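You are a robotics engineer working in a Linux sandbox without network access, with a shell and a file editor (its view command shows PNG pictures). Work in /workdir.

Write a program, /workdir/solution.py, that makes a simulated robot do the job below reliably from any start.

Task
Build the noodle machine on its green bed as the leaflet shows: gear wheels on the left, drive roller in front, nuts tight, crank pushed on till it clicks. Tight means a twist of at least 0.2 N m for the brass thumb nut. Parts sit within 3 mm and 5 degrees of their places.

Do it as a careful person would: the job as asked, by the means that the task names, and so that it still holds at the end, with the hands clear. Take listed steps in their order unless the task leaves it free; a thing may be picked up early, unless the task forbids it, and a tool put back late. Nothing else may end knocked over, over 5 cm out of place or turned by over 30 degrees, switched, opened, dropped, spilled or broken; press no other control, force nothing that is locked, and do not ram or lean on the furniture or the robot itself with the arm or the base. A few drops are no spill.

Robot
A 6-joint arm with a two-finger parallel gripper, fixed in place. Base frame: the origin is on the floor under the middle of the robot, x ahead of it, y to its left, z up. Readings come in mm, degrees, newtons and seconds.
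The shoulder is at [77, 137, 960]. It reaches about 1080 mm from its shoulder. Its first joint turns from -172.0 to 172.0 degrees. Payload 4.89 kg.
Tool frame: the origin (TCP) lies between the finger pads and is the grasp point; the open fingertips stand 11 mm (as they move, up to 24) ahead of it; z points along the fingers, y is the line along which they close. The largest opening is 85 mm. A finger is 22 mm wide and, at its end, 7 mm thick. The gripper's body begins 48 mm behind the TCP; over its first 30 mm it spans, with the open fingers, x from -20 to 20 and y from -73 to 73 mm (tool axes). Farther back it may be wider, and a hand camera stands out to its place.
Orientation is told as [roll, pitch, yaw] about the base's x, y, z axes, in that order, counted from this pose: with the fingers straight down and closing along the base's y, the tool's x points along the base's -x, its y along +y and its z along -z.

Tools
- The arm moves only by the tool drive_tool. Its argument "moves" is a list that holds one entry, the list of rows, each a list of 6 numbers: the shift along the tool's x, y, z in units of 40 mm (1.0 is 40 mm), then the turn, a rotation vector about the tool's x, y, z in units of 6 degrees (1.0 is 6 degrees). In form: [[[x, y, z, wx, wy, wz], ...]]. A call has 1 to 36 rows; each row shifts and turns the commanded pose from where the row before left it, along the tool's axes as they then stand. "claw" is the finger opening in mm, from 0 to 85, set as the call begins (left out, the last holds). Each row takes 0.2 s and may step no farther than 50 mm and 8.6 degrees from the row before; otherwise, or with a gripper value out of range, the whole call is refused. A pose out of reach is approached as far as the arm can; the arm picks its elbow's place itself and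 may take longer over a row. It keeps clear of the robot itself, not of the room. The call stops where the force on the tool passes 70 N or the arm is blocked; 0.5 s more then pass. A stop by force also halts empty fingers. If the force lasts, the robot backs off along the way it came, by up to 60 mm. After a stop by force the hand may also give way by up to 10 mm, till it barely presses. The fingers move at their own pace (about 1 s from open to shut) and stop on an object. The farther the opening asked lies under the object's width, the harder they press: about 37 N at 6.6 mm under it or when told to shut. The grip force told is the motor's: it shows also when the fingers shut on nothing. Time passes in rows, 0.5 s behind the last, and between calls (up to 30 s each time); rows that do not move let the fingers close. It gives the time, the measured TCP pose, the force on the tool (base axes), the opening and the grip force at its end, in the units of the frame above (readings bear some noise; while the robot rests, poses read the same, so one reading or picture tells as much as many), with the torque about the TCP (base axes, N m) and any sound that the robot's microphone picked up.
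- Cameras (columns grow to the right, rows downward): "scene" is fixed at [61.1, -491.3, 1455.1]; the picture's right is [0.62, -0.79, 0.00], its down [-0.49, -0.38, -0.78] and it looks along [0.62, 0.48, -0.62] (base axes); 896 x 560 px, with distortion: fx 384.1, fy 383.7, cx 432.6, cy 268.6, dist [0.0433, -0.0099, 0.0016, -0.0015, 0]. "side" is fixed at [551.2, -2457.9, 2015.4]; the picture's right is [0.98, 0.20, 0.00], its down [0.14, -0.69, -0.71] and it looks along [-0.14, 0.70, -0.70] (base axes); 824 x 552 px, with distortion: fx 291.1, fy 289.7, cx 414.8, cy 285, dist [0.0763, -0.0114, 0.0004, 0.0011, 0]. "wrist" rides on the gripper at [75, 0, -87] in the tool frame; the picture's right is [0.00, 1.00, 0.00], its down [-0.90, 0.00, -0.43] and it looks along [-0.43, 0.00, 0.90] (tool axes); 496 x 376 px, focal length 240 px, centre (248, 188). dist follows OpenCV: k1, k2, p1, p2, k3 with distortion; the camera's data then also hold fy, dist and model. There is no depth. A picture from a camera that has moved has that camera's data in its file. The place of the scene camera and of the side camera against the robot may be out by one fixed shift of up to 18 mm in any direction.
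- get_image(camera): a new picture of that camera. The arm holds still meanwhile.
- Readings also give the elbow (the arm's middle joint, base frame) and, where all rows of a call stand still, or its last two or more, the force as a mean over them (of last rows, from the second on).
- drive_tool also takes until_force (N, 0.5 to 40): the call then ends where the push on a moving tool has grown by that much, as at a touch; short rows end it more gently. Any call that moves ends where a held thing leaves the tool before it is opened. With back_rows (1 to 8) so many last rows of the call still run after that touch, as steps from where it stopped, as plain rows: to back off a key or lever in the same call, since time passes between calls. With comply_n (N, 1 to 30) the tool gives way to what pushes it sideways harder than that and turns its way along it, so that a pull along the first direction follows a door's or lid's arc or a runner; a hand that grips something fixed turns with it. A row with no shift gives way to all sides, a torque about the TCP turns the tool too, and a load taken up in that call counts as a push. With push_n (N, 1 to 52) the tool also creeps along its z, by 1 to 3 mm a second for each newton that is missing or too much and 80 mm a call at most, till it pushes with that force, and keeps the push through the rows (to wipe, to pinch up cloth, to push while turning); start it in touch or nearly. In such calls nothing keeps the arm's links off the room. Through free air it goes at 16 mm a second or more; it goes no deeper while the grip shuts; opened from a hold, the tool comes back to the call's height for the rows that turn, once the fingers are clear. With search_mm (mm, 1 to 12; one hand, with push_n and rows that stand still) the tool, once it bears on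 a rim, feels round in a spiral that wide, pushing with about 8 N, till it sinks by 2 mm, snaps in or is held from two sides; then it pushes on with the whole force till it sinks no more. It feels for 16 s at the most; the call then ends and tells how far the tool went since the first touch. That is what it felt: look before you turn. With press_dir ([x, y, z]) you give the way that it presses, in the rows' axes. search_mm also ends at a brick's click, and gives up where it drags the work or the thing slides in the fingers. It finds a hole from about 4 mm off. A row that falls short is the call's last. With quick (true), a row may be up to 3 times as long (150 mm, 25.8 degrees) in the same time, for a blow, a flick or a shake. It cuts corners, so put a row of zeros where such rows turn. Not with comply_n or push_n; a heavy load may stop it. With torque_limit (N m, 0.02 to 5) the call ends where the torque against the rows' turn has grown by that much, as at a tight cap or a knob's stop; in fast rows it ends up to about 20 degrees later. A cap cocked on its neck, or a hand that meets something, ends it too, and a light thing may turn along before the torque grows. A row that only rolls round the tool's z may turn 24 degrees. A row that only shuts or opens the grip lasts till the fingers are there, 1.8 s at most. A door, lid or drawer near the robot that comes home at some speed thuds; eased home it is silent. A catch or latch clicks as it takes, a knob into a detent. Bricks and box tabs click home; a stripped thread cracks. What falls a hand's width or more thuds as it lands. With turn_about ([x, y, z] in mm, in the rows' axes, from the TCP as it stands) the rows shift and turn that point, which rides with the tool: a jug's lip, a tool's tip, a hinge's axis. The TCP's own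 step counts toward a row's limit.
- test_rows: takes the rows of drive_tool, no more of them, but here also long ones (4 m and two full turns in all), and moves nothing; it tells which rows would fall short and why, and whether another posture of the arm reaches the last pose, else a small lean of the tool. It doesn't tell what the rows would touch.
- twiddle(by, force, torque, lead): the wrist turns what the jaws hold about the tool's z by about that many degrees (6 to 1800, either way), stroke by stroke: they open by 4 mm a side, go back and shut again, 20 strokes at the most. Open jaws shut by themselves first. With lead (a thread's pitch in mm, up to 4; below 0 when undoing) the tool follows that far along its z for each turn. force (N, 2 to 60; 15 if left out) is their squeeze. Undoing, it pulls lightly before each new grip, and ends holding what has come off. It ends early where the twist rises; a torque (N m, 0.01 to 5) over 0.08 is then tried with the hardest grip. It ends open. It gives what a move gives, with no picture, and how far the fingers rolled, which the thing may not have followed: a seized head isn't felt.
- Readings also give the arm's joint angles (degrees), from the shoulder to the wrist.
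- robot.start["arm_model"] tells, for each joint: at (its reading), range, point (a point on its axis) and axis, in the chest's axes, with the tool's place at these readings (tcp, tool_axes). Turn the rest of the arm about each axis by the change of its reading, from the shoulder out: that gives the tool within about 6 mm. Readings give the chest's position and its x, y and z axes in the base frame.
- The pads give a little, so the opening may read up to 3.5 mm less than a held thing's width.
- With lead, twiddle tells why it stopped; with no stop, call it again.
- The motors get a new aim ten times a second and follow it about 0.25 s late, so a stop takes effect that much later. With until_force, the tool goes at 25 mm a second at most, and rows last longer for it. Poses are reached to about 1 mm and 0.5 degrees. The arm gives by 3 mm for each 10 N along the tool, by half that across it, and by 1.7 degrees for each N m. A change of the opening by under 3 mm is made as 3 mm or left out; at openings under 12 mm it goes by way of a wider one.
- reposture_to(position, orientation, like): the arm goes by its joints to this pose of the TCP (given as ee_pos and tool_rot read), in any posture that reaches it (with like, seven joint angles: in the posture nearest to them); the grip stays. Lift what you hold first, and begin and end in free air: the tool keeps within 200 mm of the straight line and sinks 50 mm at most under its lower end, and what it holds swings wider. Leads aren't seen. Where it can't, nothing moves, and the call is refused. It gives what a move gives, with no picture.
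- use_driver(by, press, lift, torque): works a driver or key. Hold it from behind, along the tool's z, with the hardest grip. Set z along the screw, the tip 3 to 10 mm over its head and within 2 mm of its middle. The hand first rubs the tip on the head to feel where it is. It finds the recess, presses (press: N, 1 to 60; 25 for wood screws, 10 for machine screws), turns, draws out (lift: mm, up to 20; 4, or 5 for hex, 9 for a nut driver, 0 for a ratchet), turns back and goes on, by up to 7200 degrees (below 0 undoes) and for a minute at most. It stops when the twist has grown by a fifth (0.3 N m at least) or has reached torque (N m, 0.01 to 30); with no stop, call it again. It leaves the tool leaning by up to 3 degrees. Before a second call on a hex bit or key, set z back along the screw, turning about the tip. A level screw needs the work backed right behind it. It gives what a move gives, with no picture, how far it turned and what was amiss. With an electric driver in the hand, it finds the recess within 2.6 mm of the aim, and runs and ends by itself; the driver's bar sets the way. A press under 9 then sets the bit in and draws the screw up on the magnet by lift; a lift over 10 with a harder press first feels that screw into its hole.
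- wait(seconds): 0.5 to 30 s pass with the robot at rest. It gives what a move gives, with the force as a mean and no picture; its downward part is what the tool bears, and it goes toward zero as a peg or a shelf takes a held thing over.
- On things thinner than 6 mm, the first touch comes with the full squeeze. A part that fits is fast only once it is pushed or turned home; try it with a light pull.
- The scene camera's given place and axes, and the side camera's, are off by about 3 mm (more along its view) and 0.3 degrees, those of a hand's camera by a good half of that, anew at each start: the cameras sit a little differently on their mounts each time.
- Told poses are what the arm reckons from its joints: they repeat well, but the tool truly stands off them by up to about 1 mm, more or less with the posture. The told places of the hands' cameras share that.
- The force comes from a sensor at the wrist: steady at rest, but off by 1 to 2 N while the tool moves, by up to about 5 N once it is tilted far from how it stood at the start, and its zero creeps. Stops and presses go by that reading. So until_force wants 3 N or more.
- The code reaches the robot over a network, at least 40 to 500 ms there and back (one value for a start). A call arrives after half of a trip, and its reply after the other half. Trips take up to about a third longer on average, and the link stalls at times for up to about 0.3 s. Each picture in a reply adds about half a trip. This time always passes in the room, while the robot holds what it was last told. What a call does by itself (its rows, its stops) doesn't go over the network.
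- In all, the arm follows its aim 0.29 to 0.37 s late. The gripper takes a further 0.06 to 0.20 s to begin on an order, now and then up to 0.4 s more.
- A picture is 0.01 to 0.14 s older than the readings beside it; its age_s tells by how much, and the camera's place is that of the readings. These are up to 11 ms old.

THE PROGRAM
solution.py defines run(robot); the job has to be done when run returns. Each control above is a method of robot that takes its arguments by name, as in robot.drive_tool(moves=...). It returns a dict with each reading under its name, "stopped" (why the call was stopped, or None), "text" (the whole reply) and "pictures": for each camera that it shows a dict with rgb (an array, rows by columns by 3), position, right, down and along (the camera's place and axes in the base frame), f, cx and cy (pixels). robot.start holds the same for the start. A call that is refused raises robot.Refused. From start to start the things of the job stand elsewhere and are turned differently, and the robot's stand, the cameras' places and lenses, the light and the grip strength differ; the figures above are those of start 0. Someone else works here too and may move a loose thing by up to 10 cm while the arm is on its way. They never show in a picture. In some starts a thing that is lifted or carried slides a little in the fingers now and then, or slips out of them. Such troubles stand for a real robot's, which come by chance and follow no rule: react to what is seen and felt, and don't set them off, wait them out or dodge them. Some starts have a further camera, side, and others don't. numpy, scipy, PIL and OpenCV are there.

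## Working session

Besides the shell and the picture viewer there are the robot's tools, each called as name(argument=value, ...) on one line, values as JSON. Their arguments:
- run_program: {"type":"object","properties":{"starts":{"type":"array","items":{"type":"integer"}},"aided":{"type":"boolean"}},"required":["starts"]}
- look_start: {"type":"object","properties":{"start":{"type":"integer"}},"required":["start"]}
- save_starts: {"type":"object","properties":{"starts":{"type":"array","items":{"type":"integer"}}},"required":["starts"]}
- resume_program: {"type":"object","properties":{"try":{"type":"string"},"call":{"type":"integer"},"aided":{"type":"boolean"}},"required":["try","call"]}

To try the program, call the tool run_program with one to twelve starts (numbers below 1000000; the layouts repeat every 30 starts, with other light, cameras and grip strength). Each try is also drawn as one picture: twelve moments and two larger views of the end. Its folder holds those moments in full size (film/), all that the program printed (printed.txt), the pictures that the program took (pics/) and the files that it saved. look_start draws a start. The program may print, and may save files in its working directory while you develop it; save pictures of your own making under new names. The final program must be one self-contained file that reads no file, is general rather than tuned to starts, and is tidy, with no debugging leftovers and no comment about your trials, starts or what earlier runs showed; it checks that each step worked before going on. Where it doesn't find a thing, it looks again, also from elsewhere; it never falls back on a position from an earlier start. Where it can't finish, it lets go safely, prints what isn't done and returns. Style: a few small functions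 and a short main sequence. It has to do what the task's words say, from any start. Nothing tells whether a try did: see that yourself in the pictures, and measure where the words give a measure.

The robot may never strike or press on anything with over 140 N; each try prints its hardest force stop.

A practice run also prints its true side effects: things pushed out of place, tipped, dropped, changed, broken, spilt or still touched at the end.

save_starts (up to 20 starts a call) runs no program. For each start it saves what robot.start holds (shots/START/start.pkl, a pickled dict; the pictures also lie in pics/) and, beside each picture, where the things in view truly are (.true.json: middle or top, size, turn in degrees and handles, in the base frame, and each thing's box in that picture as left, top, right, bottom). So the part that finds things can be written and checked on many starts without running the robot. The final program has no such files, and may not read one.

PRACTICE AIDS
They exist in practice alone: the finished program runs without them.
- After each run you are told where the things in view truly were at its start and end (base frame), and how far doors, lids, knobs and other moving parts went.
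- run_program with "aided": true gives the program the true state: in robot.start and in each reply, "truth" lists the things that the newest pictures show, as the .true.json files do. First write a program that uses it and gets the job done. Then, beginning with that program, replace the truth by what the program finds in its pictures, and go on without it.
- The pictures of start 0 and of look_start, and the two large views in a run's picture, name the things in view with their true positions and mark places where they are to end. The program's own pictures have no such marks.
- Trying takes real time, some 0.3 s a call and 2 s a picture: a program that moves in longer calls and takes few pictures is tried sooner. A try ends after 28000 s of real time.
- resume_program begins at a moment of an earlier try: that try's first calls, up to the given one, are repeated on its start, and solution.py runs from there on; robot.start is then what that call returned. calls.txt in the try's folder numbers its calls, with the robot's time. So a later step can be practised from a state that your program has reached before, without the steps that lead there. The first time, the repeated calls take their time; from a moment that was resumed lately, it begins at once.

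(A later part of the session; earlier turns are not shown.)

View /workdir/v/a.png

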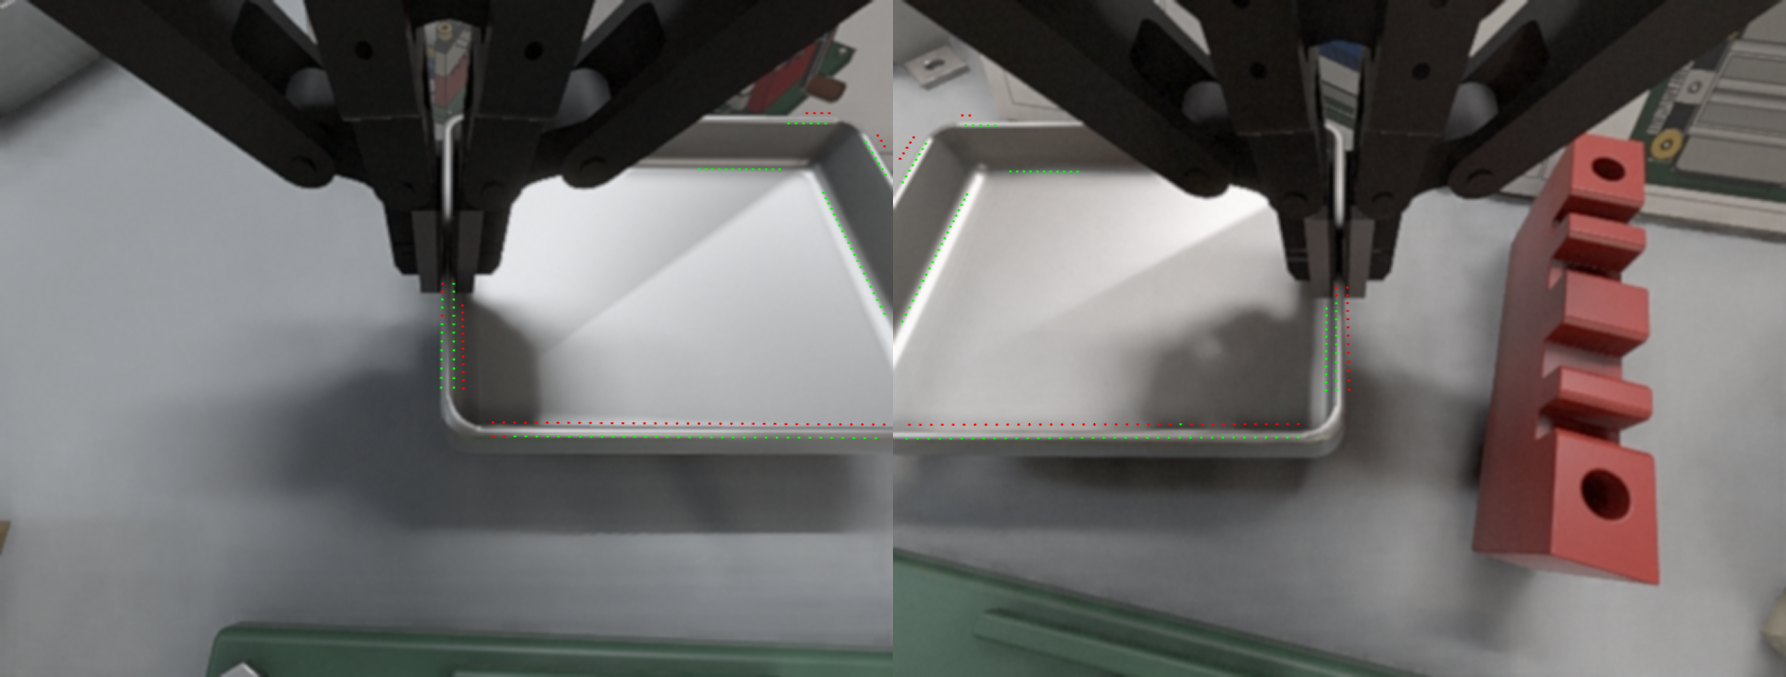

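```bash
cd /workdir && ls && wc -l src/*.py && cat build.sh ed.py m.py && cat src/a_head.py src/b1_shape.py
```

```text
__pycache__
build.sh
d1.py
d10.py
d11.py
d12.py
d2.py
d3.py
d4.py
d5.py
d6.py
d7.py
d8.py
d9.py
dev.py
dimfit.py
ed.py
exp.py
geo.py
m.py
mosaic.py
mv.py
o2.txt
pics
rect.py
runs
shots
solution.py
src
start0
v
   62 src/a_head.py
  113 src/b1_shape.py
  226 src/b2_parts.py
   96 src/c_view.py
  146 src/d_search.py
  144 src/e_arm.py
  171 src/f_bench.py
   81 src/g_jobs.py
  176 src/h_work.py
   47 src/z_main.py
 1262 total
#!/bin/bash
cd /workdir; cat src/*.py > solution.py; python3 -c "import solution"
import re
def edit(p,*pairs):
    p='/workdir/src/'+[f for f in __import__('os').listdir('/workdir/src') if f.startswith(p)][0]; s=open(p).read()
    for a,b in zip(pairs[::2],pairs[1::2]):
        assert s.count(a)==1,(s.count(a),a)
        s=s.replace(a,b)
    open(p,'w').write(s)
def func(p,name,new):
    """replace a def (any indent) by new text"""
    p='/workdir/src/'+[f for f in __import__('os').listdir('/workdir/src') if f.startswith(p)][0]; L=open(p).read().split('\n')
    i=[k for k,l in enumerate(L) if re.match(rf'\s*(def|class) {name}[(:]',l)]; assert len(i)==1,(name,i); i=i[0]
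    ind=len(L[i])-len(L[i].lstrip()); j=i+1
    while j<len(L) and (not L[j].strip() or len(L[j])-len(L[j].lstrip())>ind): j+=1
    while not L[j-1].strip(): j-=1
    if new.strip(): L[i:j]=new.strip('\n').split('\n')
    else: del L[i:j+(1 if ind else 2)]
    open(p,'w').write('\n'.join(L))
import sys,glob,cv2,numpy as np
# m.py run cols scale patterns...
run,cols,scale=sys.argv[1],int(sys.argv[2]),float(sys.argv[3]); t=[]
for p in sys.argv[4:]:
    crop=None
    if '@' in p: p,c=p.split('@'); crop=list(map(int,c.split(',')))
    for f in sorted(glob.glob(f'/workdir/runs/{run}*/{p}')):
        i=cv2.imread(f)
        if 'wrist' in f: i=cv2.resize((255*(i[::-1,::-1]/255.)**0.75).astype(np.uint8),None,fx=2,fy=2,interpolation=cv2.INTER_CUBIC)
        if crop: i=i[crop[1]:crop[3],crop[0]:crop[2]]
        i=cv2.resize(i,None,fx=scale,fy=scale,interpolation=cv2.INTER_AREA if scale<1 else cv2.INTER_CUBIC)
        cv2.putText(i,f.split('/')[-1],(5,18),0,0.55,(0,255,255),1); t.append(i)
H=max(i.shape[0] for i in t);W=max(i.shape[1] for i in t)
t=[np.pad(i,((0,H-i.shape[0]),(0,W-i.shape[1]),(0,0))) for i in t]
while len(t)%cols: t.append(t[0]*0)
cv2.imwrite('/workdir/v/a.png',np.vstack([np.hstack(t[k:k+cols]) for k in range(0,len(t),cols)]))
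"""Builds the noodle machine on its green bed, in the order of the leaflet.

Parts are found by fitting their edge models to pictures of the hand camera.
Lengths are in mm, angles in degrees, and poses are 4 x 4 matrices. The machine
frame stands on the middle of the bed's top: x to the right, y to the back, z up.
"""
import copy
import functools
import itertools

import cv2
import numpy as np
from numpy.linalg import inv, norm
from scipy.spatial import ConvexHull
from scipy.spatial.transform import Rotation

EX, EY, EZ = np.eye(3)


class Trouble(Exception):
    """A step did not work out."""


# ---------------------------------------------------------------- poses

def shift(x=0.0, y=0.0, z=0.0):
    pose = np.eye(4)
    pose[:3, 3] = x, y, z
    return pose


def turn(x=0.0, y=0.0, z=0.0):
    pose = np.eye(4)
    pose[:3, :3] = cv2.Rodrigues(np.radians([x, y, z]))[0]
    return pose


def nudge(step):
    """The pose made of a shift (step[:3]) and a rotation vector (step[3:])."""
    return shift(*step[:3]) @ turn(*step[3:])


def between(a, b):
    """The step from pose a to pose b, in a's axes."""
    rel = inv(a) @ b
    return np.r_[rel[:3, 3], Rotation.from_matrix(rel[:3, :3]).as_rotvec(degrees=True)]


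def apply(pose, points):
    return np.asarray(points, float) @ pose[:3, :3].T + pose[:3, 3]


def heading(vector):
    return np.degrees(np.arctan2(vector[1], vector[0]))


def unit(vectors):
    return vectors / np.maximum(norm(vectors, axis=-1, keepdims=True), 1e-9)


DOWN = turn(y=180)


# ---------------------------------------------------------------- shapes

def circle(centre, axis, radius, count):
    u = unit(np.cross(axis, EY if abs(axis[1]) < 0.9 else EX))
    angles = np.arange(count)[:, None] * 2 * np.pi / count
    return centre + radius * (np.cos(angles) * u + np.sin(angles) * np.cross(axis, u))


class Shape:
    """The edges that a thing shows and the convex solids that it is made of."""

    def __init__(self):
        self.points, self.tangents = np.zeros((0, 3)), np.zeros((0, 3))
        self.rods, self.hulls, self.cloud = [], [], np.zeros((0, 3))
        self.middle, self.radius = np.zeros(3), 0.0

    def line(self, a, b):
        a, b = np.array(a, float), np.array(b, float)
        count = max(1, int(norm(b - a) / 2.5 + 0.43))
        along = (np.arange(count)[:, None] + 1) / (count + 1)
        self.points = np.r_[self.points, a + along * (b - a)]
        self.tangents = np.r_[self.tangents, np.tile(unit(b - a), (count, 1))]

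    def loop(self, corners):
        for a, b in zip(corners, np.roll(corners, -1, axis=0)):
            self.line(a, b)

    def ring(self, centre, axis, radius):
        points = circle(np.array(centre, float), axis, radius, max(20, 4 * int(radius * 0.77)))
        self.points = np.r_[self.points, points]
        self.tangents = np.r_[self.tangents, unit(np.cross(axis, points - centre))]

    def solid(self, corners):
        hull = ConvexHull(corners)
        self.hulls.append(np.unique(hull.equations.round(4), axis=0))
        pairs = {tuple(sorted(pair)) for face in hull.simplices for pair in itertools.combinations(face, 2)}
        cloud = np.vstack([np.linspace(a, b, int(norm(b - a) / 5) + 2) for a, b in hull.points[list(pairs)]])
        self.cloud = np.r_[self.cloud, cloud[np.unique((cloud / 3).round(), axis=0, return_index=True)[1]]]
        self.middle = (self.cloud.min(axis=0) + self.cloud.max(axis=0)) / 2
        self.radius = norm(self.cloud - self.middle, axis=1).max()

    def prism(self, lower, upper, edges=True):
        self.solid(np.r_[lower, upper])
        if edges:
            self.loop(lower)
            self.loop(upper)
            for a, b in zip(lower, upper):
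                self.line(a, b)

    def box(self, xs, ys, zs, edges=True):
        self.prism(rectangle(xs, ys, zs[0]), rectangle(xs, ys, zs[1]), edges)

    def rod(self, a, b, radius, rims=(0, 1), sides=True):
        ends = np.array([a, b], float)
        axis = unit(ends[1] - ends[0])
        self.solid(np.vstack([circle(end, axis, radius, 12) for end in ends]))
        for index in rims:
            self.ring(ends[index], axis, radius)
        if sides:
            self.rods.append((*ends, radius))

    def edges(self, eye):
        """Edge points and their directions, with the outlines of rods as seen from eye."""
        points, tangents = [self.points], [self.tangents]
        for a, b, radius in self.rods:
            axis = unit(b - a)
            across = eye - a - (eye - a) @ axis * axis
            near = radius / max(norm(across), radius)
            count = max(1, int(norm(b - a) / 2.5 + 0.43))
            middle = a + (np.arange(count)[:, None] + 1) / (count + 1) * (b - a)
            for side in (-1, 1):
                out = near * unit(across) + side * np.sqrt(1 - near ** 2) * np.cross(axis, unit(across))
                points.append(middle + radius * out)
                tangents.append(np.tile(axis, (count, 1)))
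        return np.vstack(points), np.vstack(tangents)

    def hides(self, points, eye, skin=0.4):
        """Which points lie behind the shape; a negative skin makes the shape thicker."""
        hidden = np.zeros(len(points), bool)
        if not np.any(norm(np.cross(unit(points - eye), self.middle - eye), axis=1) < self.radius):
            return hidden
        for planes in self.hulls:
            start = points @ planes[:, :3].T + planes[:, 3] + skin
            rate = (eye - points) @ planes[:, :3].T + 1e-9
            cross = -start / rate
            enter = np.where(rate < 0, cross, 0).max(axis=1).clip(min=0)
            hidden |= enter < np.where(rate > 0, cross, 1).min(axis=1).clip(max=1)
        return hidden

    def distance(self, points, limit=60.0):
        """About how near the nearest of the points comes to the shape (below 0: inside)."""
        near = np.all((points > self.cloud.min(axis=0) - limit) & (points < self.cloud.max(axis=0) + limit), axis=1)
        return min((points[near] @ planes[:, :3].T + planes[:, 3]).max(axis=1).min(initial=limit)
                   for planes in self.hulls)


def gap(thing, other, limit=25.0):
    """About how far two placed shapes are apart, up to limit."""
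    (a, a_pose), (b, b_pose) = thing, other
    rel = inv(a_pose) @ b_pose
    if norm(apply(rel, b.middle) - a.middle) > a.radius + b.radius + limit:
        return limit
    return min(a.distance(apply(rel, b.cloud), limit), b.distance(apply(inv(rel), a.cloud), limit))


def rectangle(xs, ys, z):
    return np.array([(xs[0], ys[0], z), (xs[1], ys[0], z), (xs[1], ys[1], z), (xs[0], ys[1], z)], float)


def span(half, middle=0.0):
    return middle - half, middle + half
```

```bash
cd /workdir && cat src/b2_parts.py src/c_view.py
```

```text
# ---------------------------------------------------------------- the kit

TABLE = 740.0
POST_X, POST_Y, POST_TOP = 66.0, 46.0, 123.0
CORNERS = list(itertools.product((-1, 1), repeat=2))
SHEET = shift(z=5.8) @ turn(x=60)


def bed_shape():
    shape = Shape()
    shape.box(span(99.9), span(81.9), (-12, -2))
    for i, j in CORNERS:
        x, y = i * POST_X, j * POST_Y
        shape.rod((x, y, 0), (x, y, POST_TOP - 1.5), 3.75, rims=())
        shape.ring((x, y, POST_TOP - 0.2), EZ, 3.0)
        shape.ring((i * 89, j * 70, 3.4), EZ, 5.25)
    for y in span(73.9):
        shape.box(span(39), span(2.5, y), (-2, 7), edges=False)
    return shape


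def leaflet_shape():
    """The leaning sheet with its frame and its dark last panel, and the stand behind it."""
    shape = Shape()
    shape.loop(apply(SHEET, rectangle((67.4, 150.8), (11, 79.2), 0)))
    for x in span(202):
        shape.line(*apply(SHEET, [(x, 0, 0), (x, 150, 0)]))
    shape.solid(apply(SHEET, np.r_[rectangle(span(211), (-6, 302), 0), rectangle(span(211), (-6, 302), -6)]))
    shape.solid(np.r_[rectangle(span(211), (10, 170), 0), rectangle(span(130), (130, 170), 200)])
    return shape


def rack_shape():
    shape, slots = Shape(), [y for _, y, _ in RACK_SLOTS]
    shape.box(span(73.3), span(127.8), (0, 6), edges=False)
    for side in (-1, 1):
        shape.box(span(7.3, side * 66), span(127.8), (6, 43.6), edges=False)
        for x, (a, b) in itertools.product(span(7.3, side * 66), zip(slots, slots[1:])):
            shape.line((x, a + 8, 43.6), (x, b - 8, 43.6))
        for y in span(127.8):
            shape.line((side * 59, y, 43.6), (side * 73, y, 43.6))
    return shape


def slotted_shape(height, slots):
    """A cheek or bearing block; slots lists the middle and half width of each slot."""
    shape, floor = Shape(), height - 11
    shape.box(span(59.8), span(9.85), (0, floor), edges=False)
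    shape.loop(rectangle(span(59.8), span(9.85), 0))
    xs = [-59.8] + [x for middle, half in slots for x in span(half, middle)] + [59.8]
    for a, b in zip(xs[::2], xs[1::2]):
        shape.box((a, b), span(9.85), (floor - 1, height), edges=False)
    for y in span(9.85):
        profile = [(x, y, z) for x, zs in zip(xs, itertools.cycle([(floor, height), (height, floor)])) for z in zs]
        profile[0], profile[-1] = (-59.8, y, 0), (59.8, y, 0)
        for a, b in zip(profile, profile[1:]):
            shape.line(a, b)
    for side in (-1, 1):
        shape.line((side * 59.8, -9.85, height), (side * 59.8, 9.85, height))
        for z in (0, height):
            shape.ring((side * POST_Y, 0, z), EZ, 4.55)
    return shape


def bar_shape():
    shape = Shape()
    shape.box(span(59.8), span(9.85), (0, 13.7))
    shape.rod((0, 0, 14), (0, 0, 23), 4, rims=())
    shape.ring((0, 0, 25), EZ, 2.5)
    for x, z in itertools.product(span(POST_Y), (0, 13.7)):
        shape.ring((x, 0, z), EZ, 4.55)
    return shape


def nut_shape():
    shape = Shape()
    shape.rod((0, 0, 0), (0, 0, 16), 12.75)
    for z in (0, 16):
        shape.ring((0, 0, z), EZ, 3.9)
    return shape


def pan_shape():
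    shape = Shape()
    shape.box(span(52), span(67.6), (0, 2), edges=False)
    for side in (-1, 1):
        shape.box(span(0.9, side * 52.45), span(68), (0, 21), edges=False)
        shape.box(span(52), span(0.9, side * 67.95), (0, 21), edges=False)
        for x, y, z in ((53.9, 69.3, 20.8), (51, 66.6, 20.8), (48, 63.6, 3)):
            shape.line((side * x, 9 - y, z), (side * x, y - 9, z))
            shape.line((9 - x, side * y, z), (x - 9, side * y, z))
    return shape


def roller_shape(radius, shaft_end):
    shape = Shape()
    shape.rod((-54.5, 0, 0), (54.5, 0, 0), radius)
    shape.rod((54.5, 0, 0), (shaft_end, 0, 0), 5, rims=(1,))
    shape.rod((-78.5, 0, 0), (-54.5, 0, 0), 5, rims=())
    shape.rod((-88.5, 0, 0), (-78.5, 0, 0), radius + 1.5)
    return shape


def comb_shape():
    shape = Shape()
    shape.box(span(75.8), span(2.95), (0, 10.5))
    shape.box(span(53.5), span(2), (-18.5, 1), edges=False)
    return shape


def hopper_shape():
    shape = Shape()
    foot, rim = rectangle(span(53.8), span(11.8), 0), rectangle(span(53.8), span(27.5), 39.8)
    shape.prism(foot, rim)
    shape.loop(rectangle(span(50.8), span(24.5), 39.8))
    for side in (-1, 1):
        shape.box(span(11.5, side * 65.3), span(11.9), (0, 4))
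        shape.ring((side * POST_X, 0, 4), EZ, 4.45)
    return shape


def crank_shape():
    """The bore opens at the origin and runs along x; the arm points along y."""
    shape = Shape()
    shape.rod((0, 0, 0), (25.8, 0, 0), 10.8)
    shape.ring((0, 0, 0), EX, 5.1)
    shape.box((18.2, 25.8), (9, 69.5), span(5.5))
    shape.rod((32, 64.3, 0), (66, 64.3, 0), 10.5, rims=())
    shape.rod((66, 64.3, 0), (72.2, 64.3, 0), 7, rims=(1,), sides=False)
    return shape


def fingertip(width):
    """How far the fingertips stand ahead of the TCP."""
    return 24 - 13 * (min(max(width, 0), 85) / 85) ** 2.6


@functools.lru_cache(maxsize=None)
def jaws_shape(width):
    shape, half, tip = Shape(), max(width, 0) / 2, fingertip(width)
    knuckle = -62 - 25 * (width / 85) ** 2
    sections = [(11, [(half, tip), (half + 7, tip), (half + 7, tip - 38), (half, tip - 38)]),
                (8, [(half + 7, tip - 8), (half + 13, tip - 20), (half + 13, tip - 38), (half + 7, tip - 38)]),
                (19, [(half + 1, tip - 38), (half + 14, tip - 38), (half + 32, tip - 48),
                      (64 + width / 9, knuckle + 4), (64 + width / 9, knuckle - 10), (30, -95), (6, -77)])]
    for side, (depth, corners) in itertools.product((-1, 1), sections):
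        shape.solid([(x, side * y, z) for x in span(depth) for y, z in corners])
    shape.box(span(18), span(30), (-90, -48), edges=False)
    return shape


def pads_shape():
    """The clear edges of the wide open fingers, by which the camera's mount is checked."""
    shape = Shape()
    for y in span(42.55):
        shape.line((10, y, 11), (-10, y, 11))
        shape.line((-10, y, 11), (-10, y, -19))
        shape.line((9.6, y, 11), (9.6, y * 1.17, 11))
    return shape


def wrist_shape():
    shape = Shape()
    shape.rod((0, 0, -190), (0, 0, -85), 42)
    shape.box((-57, -37), span(22), (-128, -78))
    shape.box((62, 100), span(15), (-118, -80))
    shape.box((37, 70), span(6), (-130, -100))
    return shape


class Kind:
    """A sort of part: its shape, its colour, and the ways that it can lie.

    The spots are points that show its colour. The colour is a range of log(red / green),
    log(blue / green) and log brightness, against the table's. The first of the rests is the way
    that it lies in the kit. After a turn about z by period it looks the same (0: any turn).
    """

    def __init__(self, name, count, shape, spots, colour, rests, period=180):
        self.name, self.count, self.shape, self.period = name, count, shape, period
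        self.spots, self.colour, self.rests = np.array(spots, float), np.array(colour).T, rests


def row_of(half, z, y=0.0, x=0.0):
    return [(x + along, y, z) for along in np.linspace(-half, half, 8)]


def block_rests(height, *more):
    return [shift(), shift(z=10) @ turn(x=90), shift(z=height) @ turn(x=180), *more]


def roller_kind(name, count, radius, shaft_end, colour):
    return Kind(name, count, roller_shape(radius, shaft_end), row_of(45, 0), colour,
                [shift(z=radius + 1)], 360)


STEEL = [(-0.06, 0.14), (-0.14, 0.1), (-1.6, 0.8)]
BED = Kind("green bed", 1, bed_shape(), row_of(80, 0, -60) + row_of(80, 0, 60),
           [(-0.9, -0.08), (-0.5, -0.03), (-1.8, 0.1)], [shift(z=14)])
LEAFLET = Kind("leaflet", 1, leaflet_shape(), apply(SHEET, row_of(60, 0, 5, 110)),
               [(-0.1, 0.3), (-0.3, 0.1), (-1.4, 0.6)], [shift()], 360)
PAN = Kind("flour pan", 1, pan_shape(), row_of(35, 2, -30) + row_of(35, 2, 30), STEEL, [shift()])
CHEEK = Kind("side cheek", 2, slotted_shape(55, [(-31, 3.6), (-13.5, 5.5), (13.5, 5.5), (31, 3.6)]),
             row_of(52, 42), [(0.25, 1.8), (-0.3, 0.15), (-2.0, 0.3)], block_rests(55))
GROOVED = roller_kind("grooved roller", 2, 12.5, 78.5, [(0.08, 0.6), (-1.5, -0.3), (-1.8, 0.5)])
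COMB = Kind("noodle comb", 2, comb_shape(), row_of(65, 9), [(-1.0, -0.06), (0.14, 1.0), (-1.8, 0.3)],
            [shift(z=37.3), shift(z=3) @ turn(x=90)])
BLOCK = Kind("bearing block", 2, slotted_shape(40, [(-18.5, 5.5), (18.5, 5.5)]),
             row_of(36, 30), [(0.0, 0.2), (-0.4, -0.04), (-1.0, 0.7)], block_rests(40))
SMOOTH = roller_kind("short smooth roller", 1, 17.5, 78.5, STEEL)
DRIVE = roller_kind("long drive roller", 1, 17.5, 95.5, STEEL)
BAR = Kind("top bar", 2, bar_shape(), row_of(36, 12), [(-0.1, 0.12), (-0.1, 0.14), (-3.0, -0.1)],
           block_rests(14)[:2])
NUT = Kind("brass thumb nut", 4, nut_shape(), circle(np.array([0, 0, 16]), EZ, 8.5, 8),
           [(0.0, 0.5), (-1.5, 0.0), (-1.8, 0.8)], [shift()], 0)
HOPPER = Kind("dough hopper", 1, hopper_shape(), row_of(40, 30), STEEL, [shift()])
CRANK = Kind("crank", 1, crank_shape(), row_of(14, 0, 64.3, 49), [(0.15, 1.0), (-0.8, -0.05), (-2.0, 0.3)],
             [shift(z=11), shift(z=11) @ turn(x=180)], 360)
RACK_SLOTS = [(COMB, -112, 37.3), (COMB, -80, 37.3), (GROOVED, -40.9, 40), (GROOVED, 4.1, 40),
              (DRIVE, 54.2, 40), (SMOOTH, 107.2, 40)]
RACK = Kind("rack", 1, rack_shape(), row_of(0, 43, 30, 66) + row_of(0, 43, -60, -66),
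            [(0.05, 0.6), (-0.9, -0.1), (-1.5, 0.6)], [shift()], 360)
WRIST = wrist_shape()
KIT = [PAN, CHEEK, GROOVED, COMB, BLOCK, SMOOTH, DRIVE, BAR, NUT, HOPPER, CRANK]


# ---------------------------------------------------------------- pictures

MOUNT = shift(75.3, 0, -87) @ turn(y=-25.47) @ turn(z=90)


class View:
    """A picture of the hand camera, with the tool's pose and the things that may hide others."""

    def __init__(self, picture, correction):
        self.told = np.eye(4)
        self.told[:3, :3] = Rotation.from_matrix(
            np.transpose([picture[key] for key in ("right", "down", "along")])).as_matrix()
        self.told[:3, 3] = picture["position"]
        self.pose, self.tool = self.told @ correction, self.told @ inv(MOUNT)
        self.focal, self.centre = picture["f"], np.array([picture["cx"], picture["cy"]]) - 0.5
        self.rgb = cv2.GaussianBlur(picture["rgb"].astype(np.float32), (0, 0), 0.6)
        self.things = []

    def project(self, points):
        local = (points - self.pose[:3, 3]) @ self.pose[:3, :3]
        return local[..., :2] / np.maximum(local[..., 2:], 1.0) * self.focal + self.centre

    def inside(self, pixels, border=3):
        return np.all((pixels > border) & (pixels < np.array(self.rgb.shape[1::-1]) - 1 - border), axis=-1)

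    def sample(self, pixels):
        return cv2.remap(self.rgb, pixels.astype(np.float32), None, cv2.INTER_CUBIC,
                         borderMode=cv2.BORDER_REPLICATE)

    def shows(self, points):
        """Which points are in the picture and behind none of the known things."""
        shown = self.inside(self.project(points))
        for shape, pose in self.things:
            if shown.any():
                back = inv(pose)
                shown[shown] = ~shape.hides(apply(back, points[shown]), apply(back, self.pose[:3, 3]), -0.8)
        return shown

    def outline(self, shape, pose):
        """The visible edge points of a shape (own frame), their pixels and their normals."""
        eye = apply(inv(pose), self.pose[:3, 3])
        points, tangents = shape.edges(eye)
        keep = ~shape.hides(points, eye)
        keep[keep] = self.shows(apply(pose, points[keep]))
        points, tangents = points[keep], tangents[keep]
        pixels = self.project(apply(pose, points))
        along = unit(self.project(apply(pose, points + 0.1 * tangents)) - pixels)
        return points, pixels, along[:, ::-1] * (-1, 1)

    def find_edges(self, pixels, normals, reach):
        """How far along each normal the most likely edge lies, and how clear it is (0 to 1)."""
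        if not len(pixels):
            return np.zeros(0), np.zeros(0)
        steps = np.arange(-reach - 1, reach + 1.1, 0.5)
        lines = pixels[:, None] + steps[:, None] * normals[:, None]
        along = (normals[:, ::-1] * (-1, 1))[:, None]
        before, on, after = (self.sample(lines + side * along) for side in (-1.2, 0, 1.2))
        colours = (before + on + after) / 3
        crooked = ((after - before)[:, 2:-2] ** 2).mean(axis=-1) / 2.4 ** 2
        slope = norm(colours[:, 2:] - colours[:, :-2], axis=-1) / np.sqrt(3)
        left, peak, right = slope[:, :-2], slope[:, 1:-1], slope[:, 2:]
        offsets = steps[2:-2] + 0.25 * (right - left) / np.maximum(2 * peak - left - right, 1e-3)
        clear = np.where((peak >= left) & (peak > right), peak ** 2 / (peak ** 2 + 2 * crooked + 16), 0)
        merit = clear * peak ** 0.3 / (1 + (offsets / reach) ** 2)
        best = np.arange(len(pixels)), merit.argmax(axis=1)
        return np.where(clear[best] > 0, offsets[best], 0), clear[best]


def settle(place, sigmas, reaches=(6, 4, 3, 2, 1.5, 1.5)):
    """Finds the parameters that lay edge models on the edges in pictures.

    place(parameters) yields (view, shape, pose) for every model in every picture, and sigmas
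    says how far each parameter is expected from zero. Also returns the share of the visible
    edge points that found an edge, and their number.
    """
    sigmas = np.array(sigmas, float)
    values = np.zeros(len(sigmas))
    for reach in reaches:
        outlines = [(view, *view.outline(shape, pose)) for view, shape, pose in place(values)]
        offsets, clear = np.hstack([view.find_edges(*rest, reach) for view, _, *rest in outlines])

        def moved(trial):
            return np.concatenate([((view.project(apply(pose, points)) - pixels) * normals).sum(axis=1)
                                   for (view, _, pose), (_, points, pixels, normals) in zip(place(trial), outlines)])

        slopes = np.transpose([moved(values + step) * 100 for step in np.eye(len(values)) / 100])
        change = np.zeros(len(values))
        for _ in range(6):
            weights = clear / (1 + ((offsets - slopes @ change) / (0.25 * reach)) ** 2) ** 2
            change = np.linalg.solve(slopes.T * weights @ slopes + np.diag(sigmas ** -2.0),
                                     slopes.T @ (weights * offsets) - values / sigmas ** 2)
        values = values + change
    found = clear * (np.abs(offsets - slopes @ change) < 0.8)
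    return values, found.sum() / max(len(found), 1), len(found)
```

```bash
cd /workdir && cat src/d_search.py src/e_arm.py
```

```text
# ---------------------------------------------------------------- finding things

CELL, BINS = 2.5, 12
UPRIGHT = (8, 8, 0.5, 0.01, 0.01, 6)


class Thing:
    def __init__(self, kind, pose):
        self.kind, self.shape, self.pose = kind, kind.shape, pose


def table_colour(views):
    """The colour of the table's top: the most common grey in the pictures."""
    colours = np.vstack([view.rgb[:240:4, ::4].reshape(-1, 3) for view in views]).clip(min=0) + 4
    tint = np.log(colours[:, ::2] / colours[:, 1:2])
    return np.median(colours[(norm(tint, axis=1) < 0.2) & (colours[:, 1] > 70)], axis=0)


def likeness(colours, white, kind):
    """How well colours suit a kind of part, from 0 to 1."""
    logs = np.log((colours.clip(min=0) + 4) / white)
    traits = np.stack([logs[..., 0] - logs[..., 1], logs[..., 2] - logs[..., 1], logs.mean(axis=-1)], axis=-1)
    beyond = np.maximum(kind.colour[0] - traits, traits - kind.colour[1]).clip(min=0) / (0.05, 0.05, 0.2)
    return np.exp(-(beyond ** 2).sum(axis=-1)).astype(np.float32)


class Plan:
    """A picture as it looks laid on level planes, on a square grid round a centre."""

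    def __init__(self, view, centre, radius):
        self.view, self.levels = view, {}
        ticks = np.arange(-radius - 130, radius + 131, CELL)
        self.grid = np.stack(np.meshgrid(ticks + centre[0], ticks + centre[1]), axis=-1)
        self.rim = int(130 / CELL)

    def level(self, z):
        """The colours at height z, and for each direction how much they look like an edge."""
        z = 4 * round(z / 4)
        if z not in self.levels:
            pixels = self.view.project(np.dstack([self.grid, np.full(self.grid.shape[:2], z)]))
            colours = self.view.sample(pixels) * self.view.inside(pixels)[..., None]
            dx, dy = (cv2.Sobel(colours, cv2.CV_32F, *order) / 8 for order in ((1, 0), (0, 1)))
            xx, xy, yy = (dx * dx).mean(axis=2), (dx * dy).mean(axis=2), (dy * dy).mean(axis=2)
            edges = []
            for angle in np.arange(BINS) * np.pi / BINS:
                c, s = float(np.cos(angle)), float(np.sin(angle))
                across = xx * s * s - 2 * xy * s * c + yy * c * c
                edge = across / (4 * (xx + yy) - 3 * across + 16)
                edge = (edge + cv2.dilate(edge, np.ones((3, 3)))) / 2
                edges.append(edge - 0.6 * cv2.blur(edge, (11, 11)))
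            self.levels[z] = colours, edges
        return self.levels[z]

    def shifted(self, image, offset):
        x, y = np.rint(offset[:2] / CELL).astype(int).clip(-self.rim, self.rim) + self.rim
        size = len(image) - 2 * self.rim
        return image[y:y + size, x:x + size]

    def sweep(self, kind, rest, white, count):
        """The poses at which the top edges and the colour of a kind of part fit best."""
        rest = shift(z=TABLE) @ rest
        points, tangents = top_edges(kind.shape, rest)
        spots = apply(rest, kind.spots)
        suits = likeness(self.level(spots[:, 2].mean())[0], white, kind)
        period = kind.period if rest[2, 2] > 0.9 else 360
        yaws = np.arange(0, period or 1, 400 / np.ptp(points[:, :2], axis=0).max())
        best = np.zeros(self.shifted(suits, np.zeros(2)).shape, np.float32)
        best_yaw = best.copy()
        for yaw in yaws:
            bins = np.rint((heading(tangents.T) + yaw) * BINS / 180).astype(int) % BINS
            score = sum(self.shifted(self.level(p[2])[1][k], p) for p, k in zip(apply(turn(z=yaw), points), bins))
            score *= sum(self.shifted(suits, p) for p in apply(turn(z=yaw), spots)) / len(spots) / len(points)
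            best_yaw[score > best] = yaw
            best = np.maximum(best, score)
        rows, columns = np.nonzero((best == cv2.dilate(best, np.ones((7, 7)))) & (best > 0.1))
        order = np.argsort(-best[rows, columns])[:count]
        return [shift(*self.grid[r + self.rim, c + self.rim]) @ turn(z=best_yaw[r, c]) @ rest
                for r, c in zip(rows[order], columns[order])]


def top_edges(shape, rest):
    """Some sixty points of the level edges that show from anywhere above a thing at rest."""
    back = inv(rest)
    points, tangents = shape.edges(apply(back, (0.1, 0.1, 1e5)))
    tangents = tangents @ rest[:3, :3].T
    keep = np.abs(tangents[:, 2]) < 0.5
    for i, j in CORNERS:
        keep &= ~shape.hides(points, apply(back, (2e4 * i, 2e4 * j, 1e5)), 1.0)
    every = np.flatnonzero(keep)[::max(1, keep.sum() // 60)]
    return apply(rest, points[every]), tangents[every]


def level(pose):
    """The pose at the same place with the base's axes."""
    return shift(*pose[:3, 3])


def fit(views, things, sigmas=UPRIGHT, reaches=(4, 3, 2, 1.5), frame=None):
    """The move of a group of things that fits the pictures best, and how sure that is, from 0 to 1.

    The sigmas count along and about the axes of frame, else of the base, at the first thing.
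    """
    frame = level(things[0].pose) if frame is None else frame
    local = [(thing.shape, inv(frame) @ thing.pose) for thing in things]
    step, share, count = settle(
        lambda step: [(view, shape, frame @ nudge(step) @ pose) for view in views for shape, pose in local],
        sigmas, reaches)
    enough = 0.3 * len(things[0].shape.edges(1e3 * EZ)[0])
    return frame @ nudge(step) @ inv(frame), share * min(1.0, count / enough)


def locate(views, kind, guess, white, sigmas=UPRIGHT, reaches=(4, 3, 2, 1.5)):
    """How sure it is, by edges and colour, that a part lies near a guess, and its pose."""
    views = [view for view in views if view.shows(apply(guess, kind.spots)).mean() > 0.3]
    views = sorted(views, key=lambda view: norm(view.pose[:3, 3] - guess[:3, 3]))[:4]
    if not views:
        return 0.0, guess
    move, sure = fit(views, [Thing(kind, guess)], sigmas, reaches)
    spots = apply(move @ guess, kind.spots)
    colours = np.vstack([view.sample(view.project(spots)[None])[0][view.shows(spots)] for view in views])
    return sure * min(1.0, 1.4 * likeness(colours, white, kind).sum() / max(len(colours), 1)), move @ guess


def surest(findings):
    return max(findings, key=lambda finding: finding[0], default=(0.0, None))


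def around(pose, size):
    """The pose and its four level neighbours."""
    return [pose @ shift(x * size, y * size) for x, y in ((0, 0), (1, 0), (-1, 0), (0, 1), (0, -1))]


def search(views, spots, kinds, white, radius=180, tumbled=False):
    """Likely places of kinds of part round the spots that the views were aimed at, the surest first."""
    guesses = []
    for view, spot in zip(views, spots):
        plan = Plan(view, spot, radius)
        for kind in kinds:
            for rest in kind.rests if tumbled else kind.rests[:1]:
                guesses += [(kind, guess) for guess in plan.sweep(kind, rest, white, kind.count + 2)
                            if all(norm(between(guess, other) / (1, 1, 1, 1, 1, 2)) > 4
                                   for same, other in guesses if same is kind)]
    findings = [(*locate(views, kind, guess, white), kind) for kind, guess in guesses]
    return sorted(findings, key=lambda finding: -finding[0])

# ---------------------------------------------------------------- the arm

class Kinematics:
    """The arm's joints, for telling ahead what is in reach and where the links go."""

    def __init__(self, start):
        model, moving = start["arm_model"], [0, 1, 3, 4, 5, 6]
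        self.home, self.axes = np.array(model["at"])[moving], unit(np.array(model["axis"])[moving])
        self.points = np.array(model["point"])[moving] + start["chest position"]
        self.limits = np.array(model["range"])[moving] + np.outer((5, 5, 8, 5, 5, 6), (1, -1))
        self.limits[4] = 25, 155
        self.tool = shift(*np.add(model["tcp"], start["chest position"]))
        self.tool[:3, :3] = Rotation.from_matrix(np.transpose(model["tool_axes"])).as_matrix()

    def forward(self, joints):
        """The tool's pose, and a point and the axis of each joint."""
        pose, points, axes = np.eye(4), [], []
        for point, axis, angle in zip(self.points, self.axes, joints - self.home):
            points.append(apply(pose, point))
            axes.append(pose[:3, :3] @ axis)
            pose = pose @ shift(*point) @ turn(*axis * angle) @ shift(*-point)
        return pose @ self.tool, np.array(points), np.array(axes)

    def bearing(self, point):
        return heading(point[:2] - self.points[0, :2])

    def solve(self, pose):
        """The joint angles for a pose of the tool, or None if it is out of reach."""
        first = self.bearing(pose[:3, 3]) - 12
        joints = np.array([first, 20, 90, 110, 90, (first - heading(-pose[:3, 0]) + 180) % 360 - 180])
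        for _ in range(25):
            now, points, axes = self.forward(joints)
            error = (between(now, pose).reshape(2, 3) @ now[:3, :3].T).ravel()
            if norm(error) < 0.01:
                joints[5] = (joints[5] + 180) % 360 - 180
                return joints if np.all((joints > self.limits[:, 0]) & (joints < self.limits[:, 1])) else None
            slopes = np.r_[np.radians(np.cross(axes, now[:3, 3] - points)).T, axes.T]
            step = np.linalg.lstsq(slopes, error, rcond=None)[0]
            joints = joints + step * min(1, 25 / np.abs(step).max())
        return None

    def links(self, joints):
        """Points along the forearm and the wrist; the links are about 60 mm thick round them."""
        tool, points, _ = self.forward(joints)
        chain = [*points[2:], apply(tool, (0, 0, -190))]
        return np.vstack([np.linspace(a, b, 8) for a, b in zip(chain, chain[1:])])


def waypoints(start, goal, step):
    """Poses on the straight way between two poses, each within one row's reach of the last."""
    way = between(start, goal)
    count = int(max(norm(way[:3]) / step, norm(way[3:]) / 7.5)) + 1
    return [start @ nudge(way * (index + 1) / count) for index in range(count)]


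class Arm:
    """Moves the tool to poses, and keeps track of the pose that it was last told."""

    def __init__(self, robot):
        self.robot, self.kinematics = robot, Kinematics(robot.start)
        self.correction, self.bias = np.eye(4), np.zeros(3)
        self.read(robot.start)
        self.aim = self.pose

    def read(self, reply):
        self.reply, self.width = reply, reply["width"]
        self.force = np.array(reply.get("mean force", reply["wrist_force"]), float)
        self.pose = shift(*reply["ee_pos"] + self.bias)
        self.pose[:3, :3] = Rotation.from_euler("xyz", reply["tool_rot"], degrees=True).as_matrix() @ DOWN[:3, :3]

    def drive(self, poses, still=2, **options):
        """Goes through the poses and rests; returns why it was stopped, if it was."""
        way = [self.aim, *poses]
        rows = [between(a, b) / (40, 40, 40, 6, 6, 6) for a, b in zip(way, poses)] + [np.zeros(6)] * still
        for first in range(0, len(rows), 36):
            self.read(self.robot.drive_tool(moves=[np.array(rows[first:first + 36]).tolist()], **options))
            if self.reply["stopped"]:
                self.aim = self.pose
                return self.reply["stopped"]
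        self.aim = way[-1]
        return None

    def follow(self, poses, **options):
        """Goes through poses in free air, where the reading also tells how far the arm sags."""
        stopped = self.drive(poses, **options)
        if stopped:
            raise Trouble(f"the arm was stopped: {stopped}")
        drift = between(self.aim, self.pose)
        if np.abs(drift / (1, 1, 1, 0.6, 0.6, 0.6)).max() > 1:
            self.aim = self.pose

    def move(self, goal, step=35.0, **options):
        self.follow(waypoints(self.aim, goal, step), **options)

    def align(self, goal, reach=0.0):
        """Moves to a pose as closely as the arm can, for a point that lies reach ahead of the TCP."""
        for _ in range(3):
            self.move(goal, 10)
            error = between(goal @ shift(z=reach), self.pose @ shift(z=reach))
            if np.abs(error / (0.5, 0.5, 0.8, 0.45, 0.45, 0.45)).max() < 1:
                return
            self.aim = self.aim @ nudge(0.8 * between(self.aim, self.pose))

    def touch(self, goal, force, gentle=(0.0, 0.0)):
        """Moves straight towards a pose, the first and last gentle mm slowly; tells whether a push ended that."""
        start, way = self.aim, between(self.aim, goal)
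        length = max(norm(way[:3]), 0.01)
        marks = [0.0]
        while marks[-1] < length:
            slow = marks[-1] < gentle[0] or marks[-1] + 4 > length - gentle[1]
            marks.append(min(length, marks[-1] + (1.3 if slow else 5)))
        if not self.drive([start @ nudge(way * mark / length) for mark in marks[1:]], until_force=force):
            return False
        self.aim = start @ nudge(way * np.clip(between(start, self.pose)[:3] @ way[:3] / length ** 2, 0, 1))
        return True

    def short_of(self, goal, way):
        """How far the tool is from a pose, along a way."""
        return (goal[:3, 3] - self.pose[:3, 3]) @ way

    def sink(self, goal, force, gentle, slack):
        """Touches on towards a pose till the tool gets no farther; tells whether it came within slack."""
        way = unit(goal[:3, 3] - self.aim[:3, 3])
        for _ in range(4):
            before = self.short_of(goal, way)
            if not self.touch(goal, force, gentle) or self.short_of(goal, way) < slack:
                return True
            debug("touched", before, self.short_of(goal, way), self.force)
            if before - self.short_of(goal, way) < 1.5:
                break
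        return False

    def claw(self, width):
        self.drive([], still=1, claw=width)

    def look(self):
        view = View(self.robot.get_image(camera="wrist")["pictures"]["wrist"], self.correction)
        view.things = [(jaws_shape(round(self.width)), view.tool)]
        change = 0.5 * (view.tool[:3, 3] - self.pose[:3, 3])
        self.bias = self.bias + change
        self.aim, self.pose = shift(*change) @ self.aim, shift(*change) @ self.pose
        return view
```

```bash
cd /workdir && cat src/f_bench.py
```

```text
# ---------------------------------------------------------------- the bench

SURVEY = [(230, -90), (0, -90), (-230, -90), (-260, 110), (-260, 290), (0, 150), (230, 130)]
SURE = 0.48


class Bench:
    """What stands where on the table, and how the hand gets round it."""

    def __init__(self, arm):
        self.arm, self.white = arm, None
        self.bed = self.leaflet = self.rack = None
        self.loose, self.built = [], []
        self.held = None

    def things(self, but=()):
        return [thing for thing in (self.bed, self.leaflet, self.rack, *self.loose, *self.built)
                if thing and thing not in but]

    def room(self, pieces, but=()):
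        """How near placed shapes come to the table and the things on it."""
        gaps = [apply(pose, shape.cloud)[:, 2].min() - TABLE + 4 for shape, pose in pieces]
        return min(gaps + [gap(piece, (thing.shape, thing.pose)) for piece in pieces for thing in self.things(but)])

    def clearance(self, tool, width, but=(), load=None):
        """How near the arm, the hand and its load come to things; below 0 if the pose can't be taken."""
        joints = self.arm.kinematics.solve(tool)
        if joints is None:
            return -100.0
        links = self.arm.kinematics.links(joints)
        gaps = [links[:, 2].min() - TABLE - 120]
        if self.leaflet:
            gaps.append(LEAFLET.shape.distance(apply(inv(self.leaflet.pose), links), 100) - 62)
        pieces = [(jaws_shape(round(width)), tool), (WRIST, tool)]
        return min(*gaps, self.room(pieces + ([(load.shape, tool @ load.pose)] if load else []), but))

    def crossing(self, goal, height):
        """The poses that lead from over the hand to over a goal, no lower than a height."""
        kinematics = self.arm.kinematics
        start, end = (shift(z=max(0, height - pose[2, 3])) @ pose for pose in (self.arm.aim, goal))
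        a, b = kinematics.solve(start), kinematics.solve(end)
        if a is None or b is None:
            return []
        count = int(max(norm(end[:3, 3] - start[:3, 3]) / 34, np.abs(b - a).sum() / 12)) + 1
        poses = []
        for share in np.arange(1, count) / count:
            poses.append(kinematics.forward(a + share * (b - a))[0])
            poses[-1][:3, 3] = start[:3, 3] + share * (end[:3, 3] - start[:3, 3])
        return [start, *poses, end]

    def travel(self, goal, **options):
        """Takes the hand up, across and down to a goal, by the lowest way that clears everything."""
        best, width = (-50.0, None), options.get("claw", self.arm.width)
        for height in range(830, 1101, 20):
            way = self.crossing(goal, height)
            room = min((self.clearance(pose, width, load=self.held) for pose in way), default=-100)
            if room > best[0] + 2:
                best = room, way
            if room > 15:
                break
        debug("travel", best[0], best[1] and best[1][0][2, 3], best[1] and best[1][-1][2, 3])
        if best[0] < 0:
            raise Trouble("there is no free way to a place")
        corners = [self.arm.aim, *best[1], goal]
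        self.arm.follow([pose for a, b in zip(corners, corners[1:]) if norm(between(a, b)) > 0.05
                         for pose in waypoints(a, b, 36)], **options)

    def viewpoint(self, target, distance, yaw=None):
        """A free pose of the tool from which the camera sees a point from above."""
        bearing = self.arm.kinematics.bearing(target)
        for lean, more, swing in itertools.product((0, 10, 20, 30, 40), (0, 40), (0, -30, 30)):
            tool = turn(z=(bearing if yaw is None else yaw) + swing) @ turn(y=-lean) @ DOWN
            tool = shift(*target - apply(tool @ MOUNT, (0, -0.12 * distance, distance + more))) @ tool
            if self.clearance(tool, 85) > 15:
                return tool
        raise Trouble("there is no free view of a place")

    def look_at(self, target, distance, yaw=None):
        self.travel(self.viewpoint(np.array(target, float), distance, yaw), claw=85)
        return self.arm.look()

    def screened(self, views, but=()):
        """The views, told which known things may hide others in them."""
        for view in views:
            view.things[1:] = [(thing.shape, thing.pose) for thing in self.things(but)]
        return views

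    def find_bed(self):
        """Looks over the table from high up, in several directions if need be."""
        for bearing in (0, -35, 35, -70, 70):
            self.travel(turn(z=bearing) @ shift(540, 0, 1200) @ DOWN, claw=85)
            view = self.arm.look()
            self.white = table_colour([view])
            for sure, pose, _ in search([view], [apply(turn(z=bearing), (620, 0, 0))], [BED], self.white, 420)[:1]:
                if sure > 0.55:
                    away = pose[:2, 1] @ pose[:2, 3] > 0
                    self.bed = Thing(BED, pose if away else pose @ turn(z=180))
                    return
        raise Trouble("the green bed is not to be seen")

    def calibrate(self):
        """Looks at the bed from several sides, to learn its pose and how the camera sits."""
        bed, pads = self.bed.pose, pads_shape()
        views = [self.look_at(apply(bed, (0, 0, 45)), 270, heading(bed[:3, 1]) + swing)
                 for swing in (90, 30, -30, -90)]
        bare = [copy.copy(view) for view in views]
        for view in bare:
            view.things = []

        def place(values):
            for view, twin in zip(views, bare):
                view.pose = twin.pose = view.told @ nudge(values[:6])
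                yield view, BED.shape, bed @ nudge(values[6:])
                yield twin, pads, view.tool

        values, share, _ = settle(place, (2, 2, 2, 0.2, 0.2, 0.2, 8, 8, 1, 0.01, 0.01, 5), (8, 6, 4, 3, 2, 1.5, 1.5))
        if share < 0.5:
            raise Trouble("the bed does not show clearly")
        self.arm.correction, self.bed.pose = nudge(values[:6]), bed @ nudge(values[6:])
        self.white = table_colour(views)
        debug("cal", values[:6], share, self.bed.pose[:3, 3], heading(self.bed.pose[:3, 1]), self.white, self.arm.bias)

    def missing(self):
        """The kinds of part of which not all are accounted for."""
        known = [thing.kind for thing in (*self.loose, *self.built, self.held) if thing]
        return [kind for kind in KIT if known.count(kind) < kind.count]

    def find_leaflet(self, views):
        guesses = [self.bed.pose @ shift(x, y, -14) for x in range(-20, 200, 12) for y in (240, 256, 272)]
        sure, pose = surest(locate(views, LEAFLET, guess, self.white, reaches=(6, 3, 1.5)) for guess in guesses)
        debug("leaflet", sure, (inv(self.bed.pose) @ pose)[:3, 3])
        if sure > 0.3:
            self.leaflet = Thing(LEAFLET, pose)

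    def find_rack(self, views, spots):
        """Finds the rack by a comb in it, and with it the rollers and combs in their slots."""
        findings = []
        for _, comb, _ in search(views, spots, [COMB], self.white)[:3]:
            for (_, y, z), yaw in itertools.product(RACK_SLOTS[:2], (0, 180)):
                pose = comb @ turn(z=yaw) @ shift(0, -y, -z)
                group = [Thing(RACK, pose), *(Thing(kind, pose @ shift(0, y, z)) for kind, y, z in RACK_SLOTS)]
                near = sorted(views, key=lambda view: norm(view.pose[:3, 3] - pose[:3, 3]))[:3]
                move, sure = fit(near, group)
                findings.append((sure, [Thing(thing.kind, move @ thing.pose) for thing in group]))
        sure, group = surest(findings)
        debug("rack", np.sort([f[0] for f in findings]))
        if sure > 0.42:
            self.rack = group[0]
            self.loose += group[1:]

    def take_stock(self, views, spots, tumbled=False):
        """Adds the missing parts that show in the views."""
        for sure, pose, kind in search(self.screened(views), spots, self.missing(), self.white, tumbled=tumbled):
            if sure > SURE - 0.1 and kind in self.missing() and self.room([(kind.shape, pose)]) > -2:
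                sure, pose = surest(locate(self.screened(views), kind, guess, self.white, reaches=(2, 1.5, 1.5))
                                    for guess in around(pose, 3))
                debug("found", kind.name, sure, pose[:3, 3], heading(pose[:3, 0]))
                if sure > SURE:
                    self.loose.append(Thing(kind, pose))

    def survey(self, distance=370, tumbled=False):
        """Looks over the whole table for all that is not accounted for."""
        spots = [apply(self.bed.pose, (x, y, 0)) for x, y in SURVEY]
        views = self.screened([self.look_at(spot, distance) for spot in spots])
        if not self.leaflet:
            self.find_leaflet(views)
        if not self.rack:
            self.find_rack(views, spots)
        self.take_stock(views, spots, tumbled)
```

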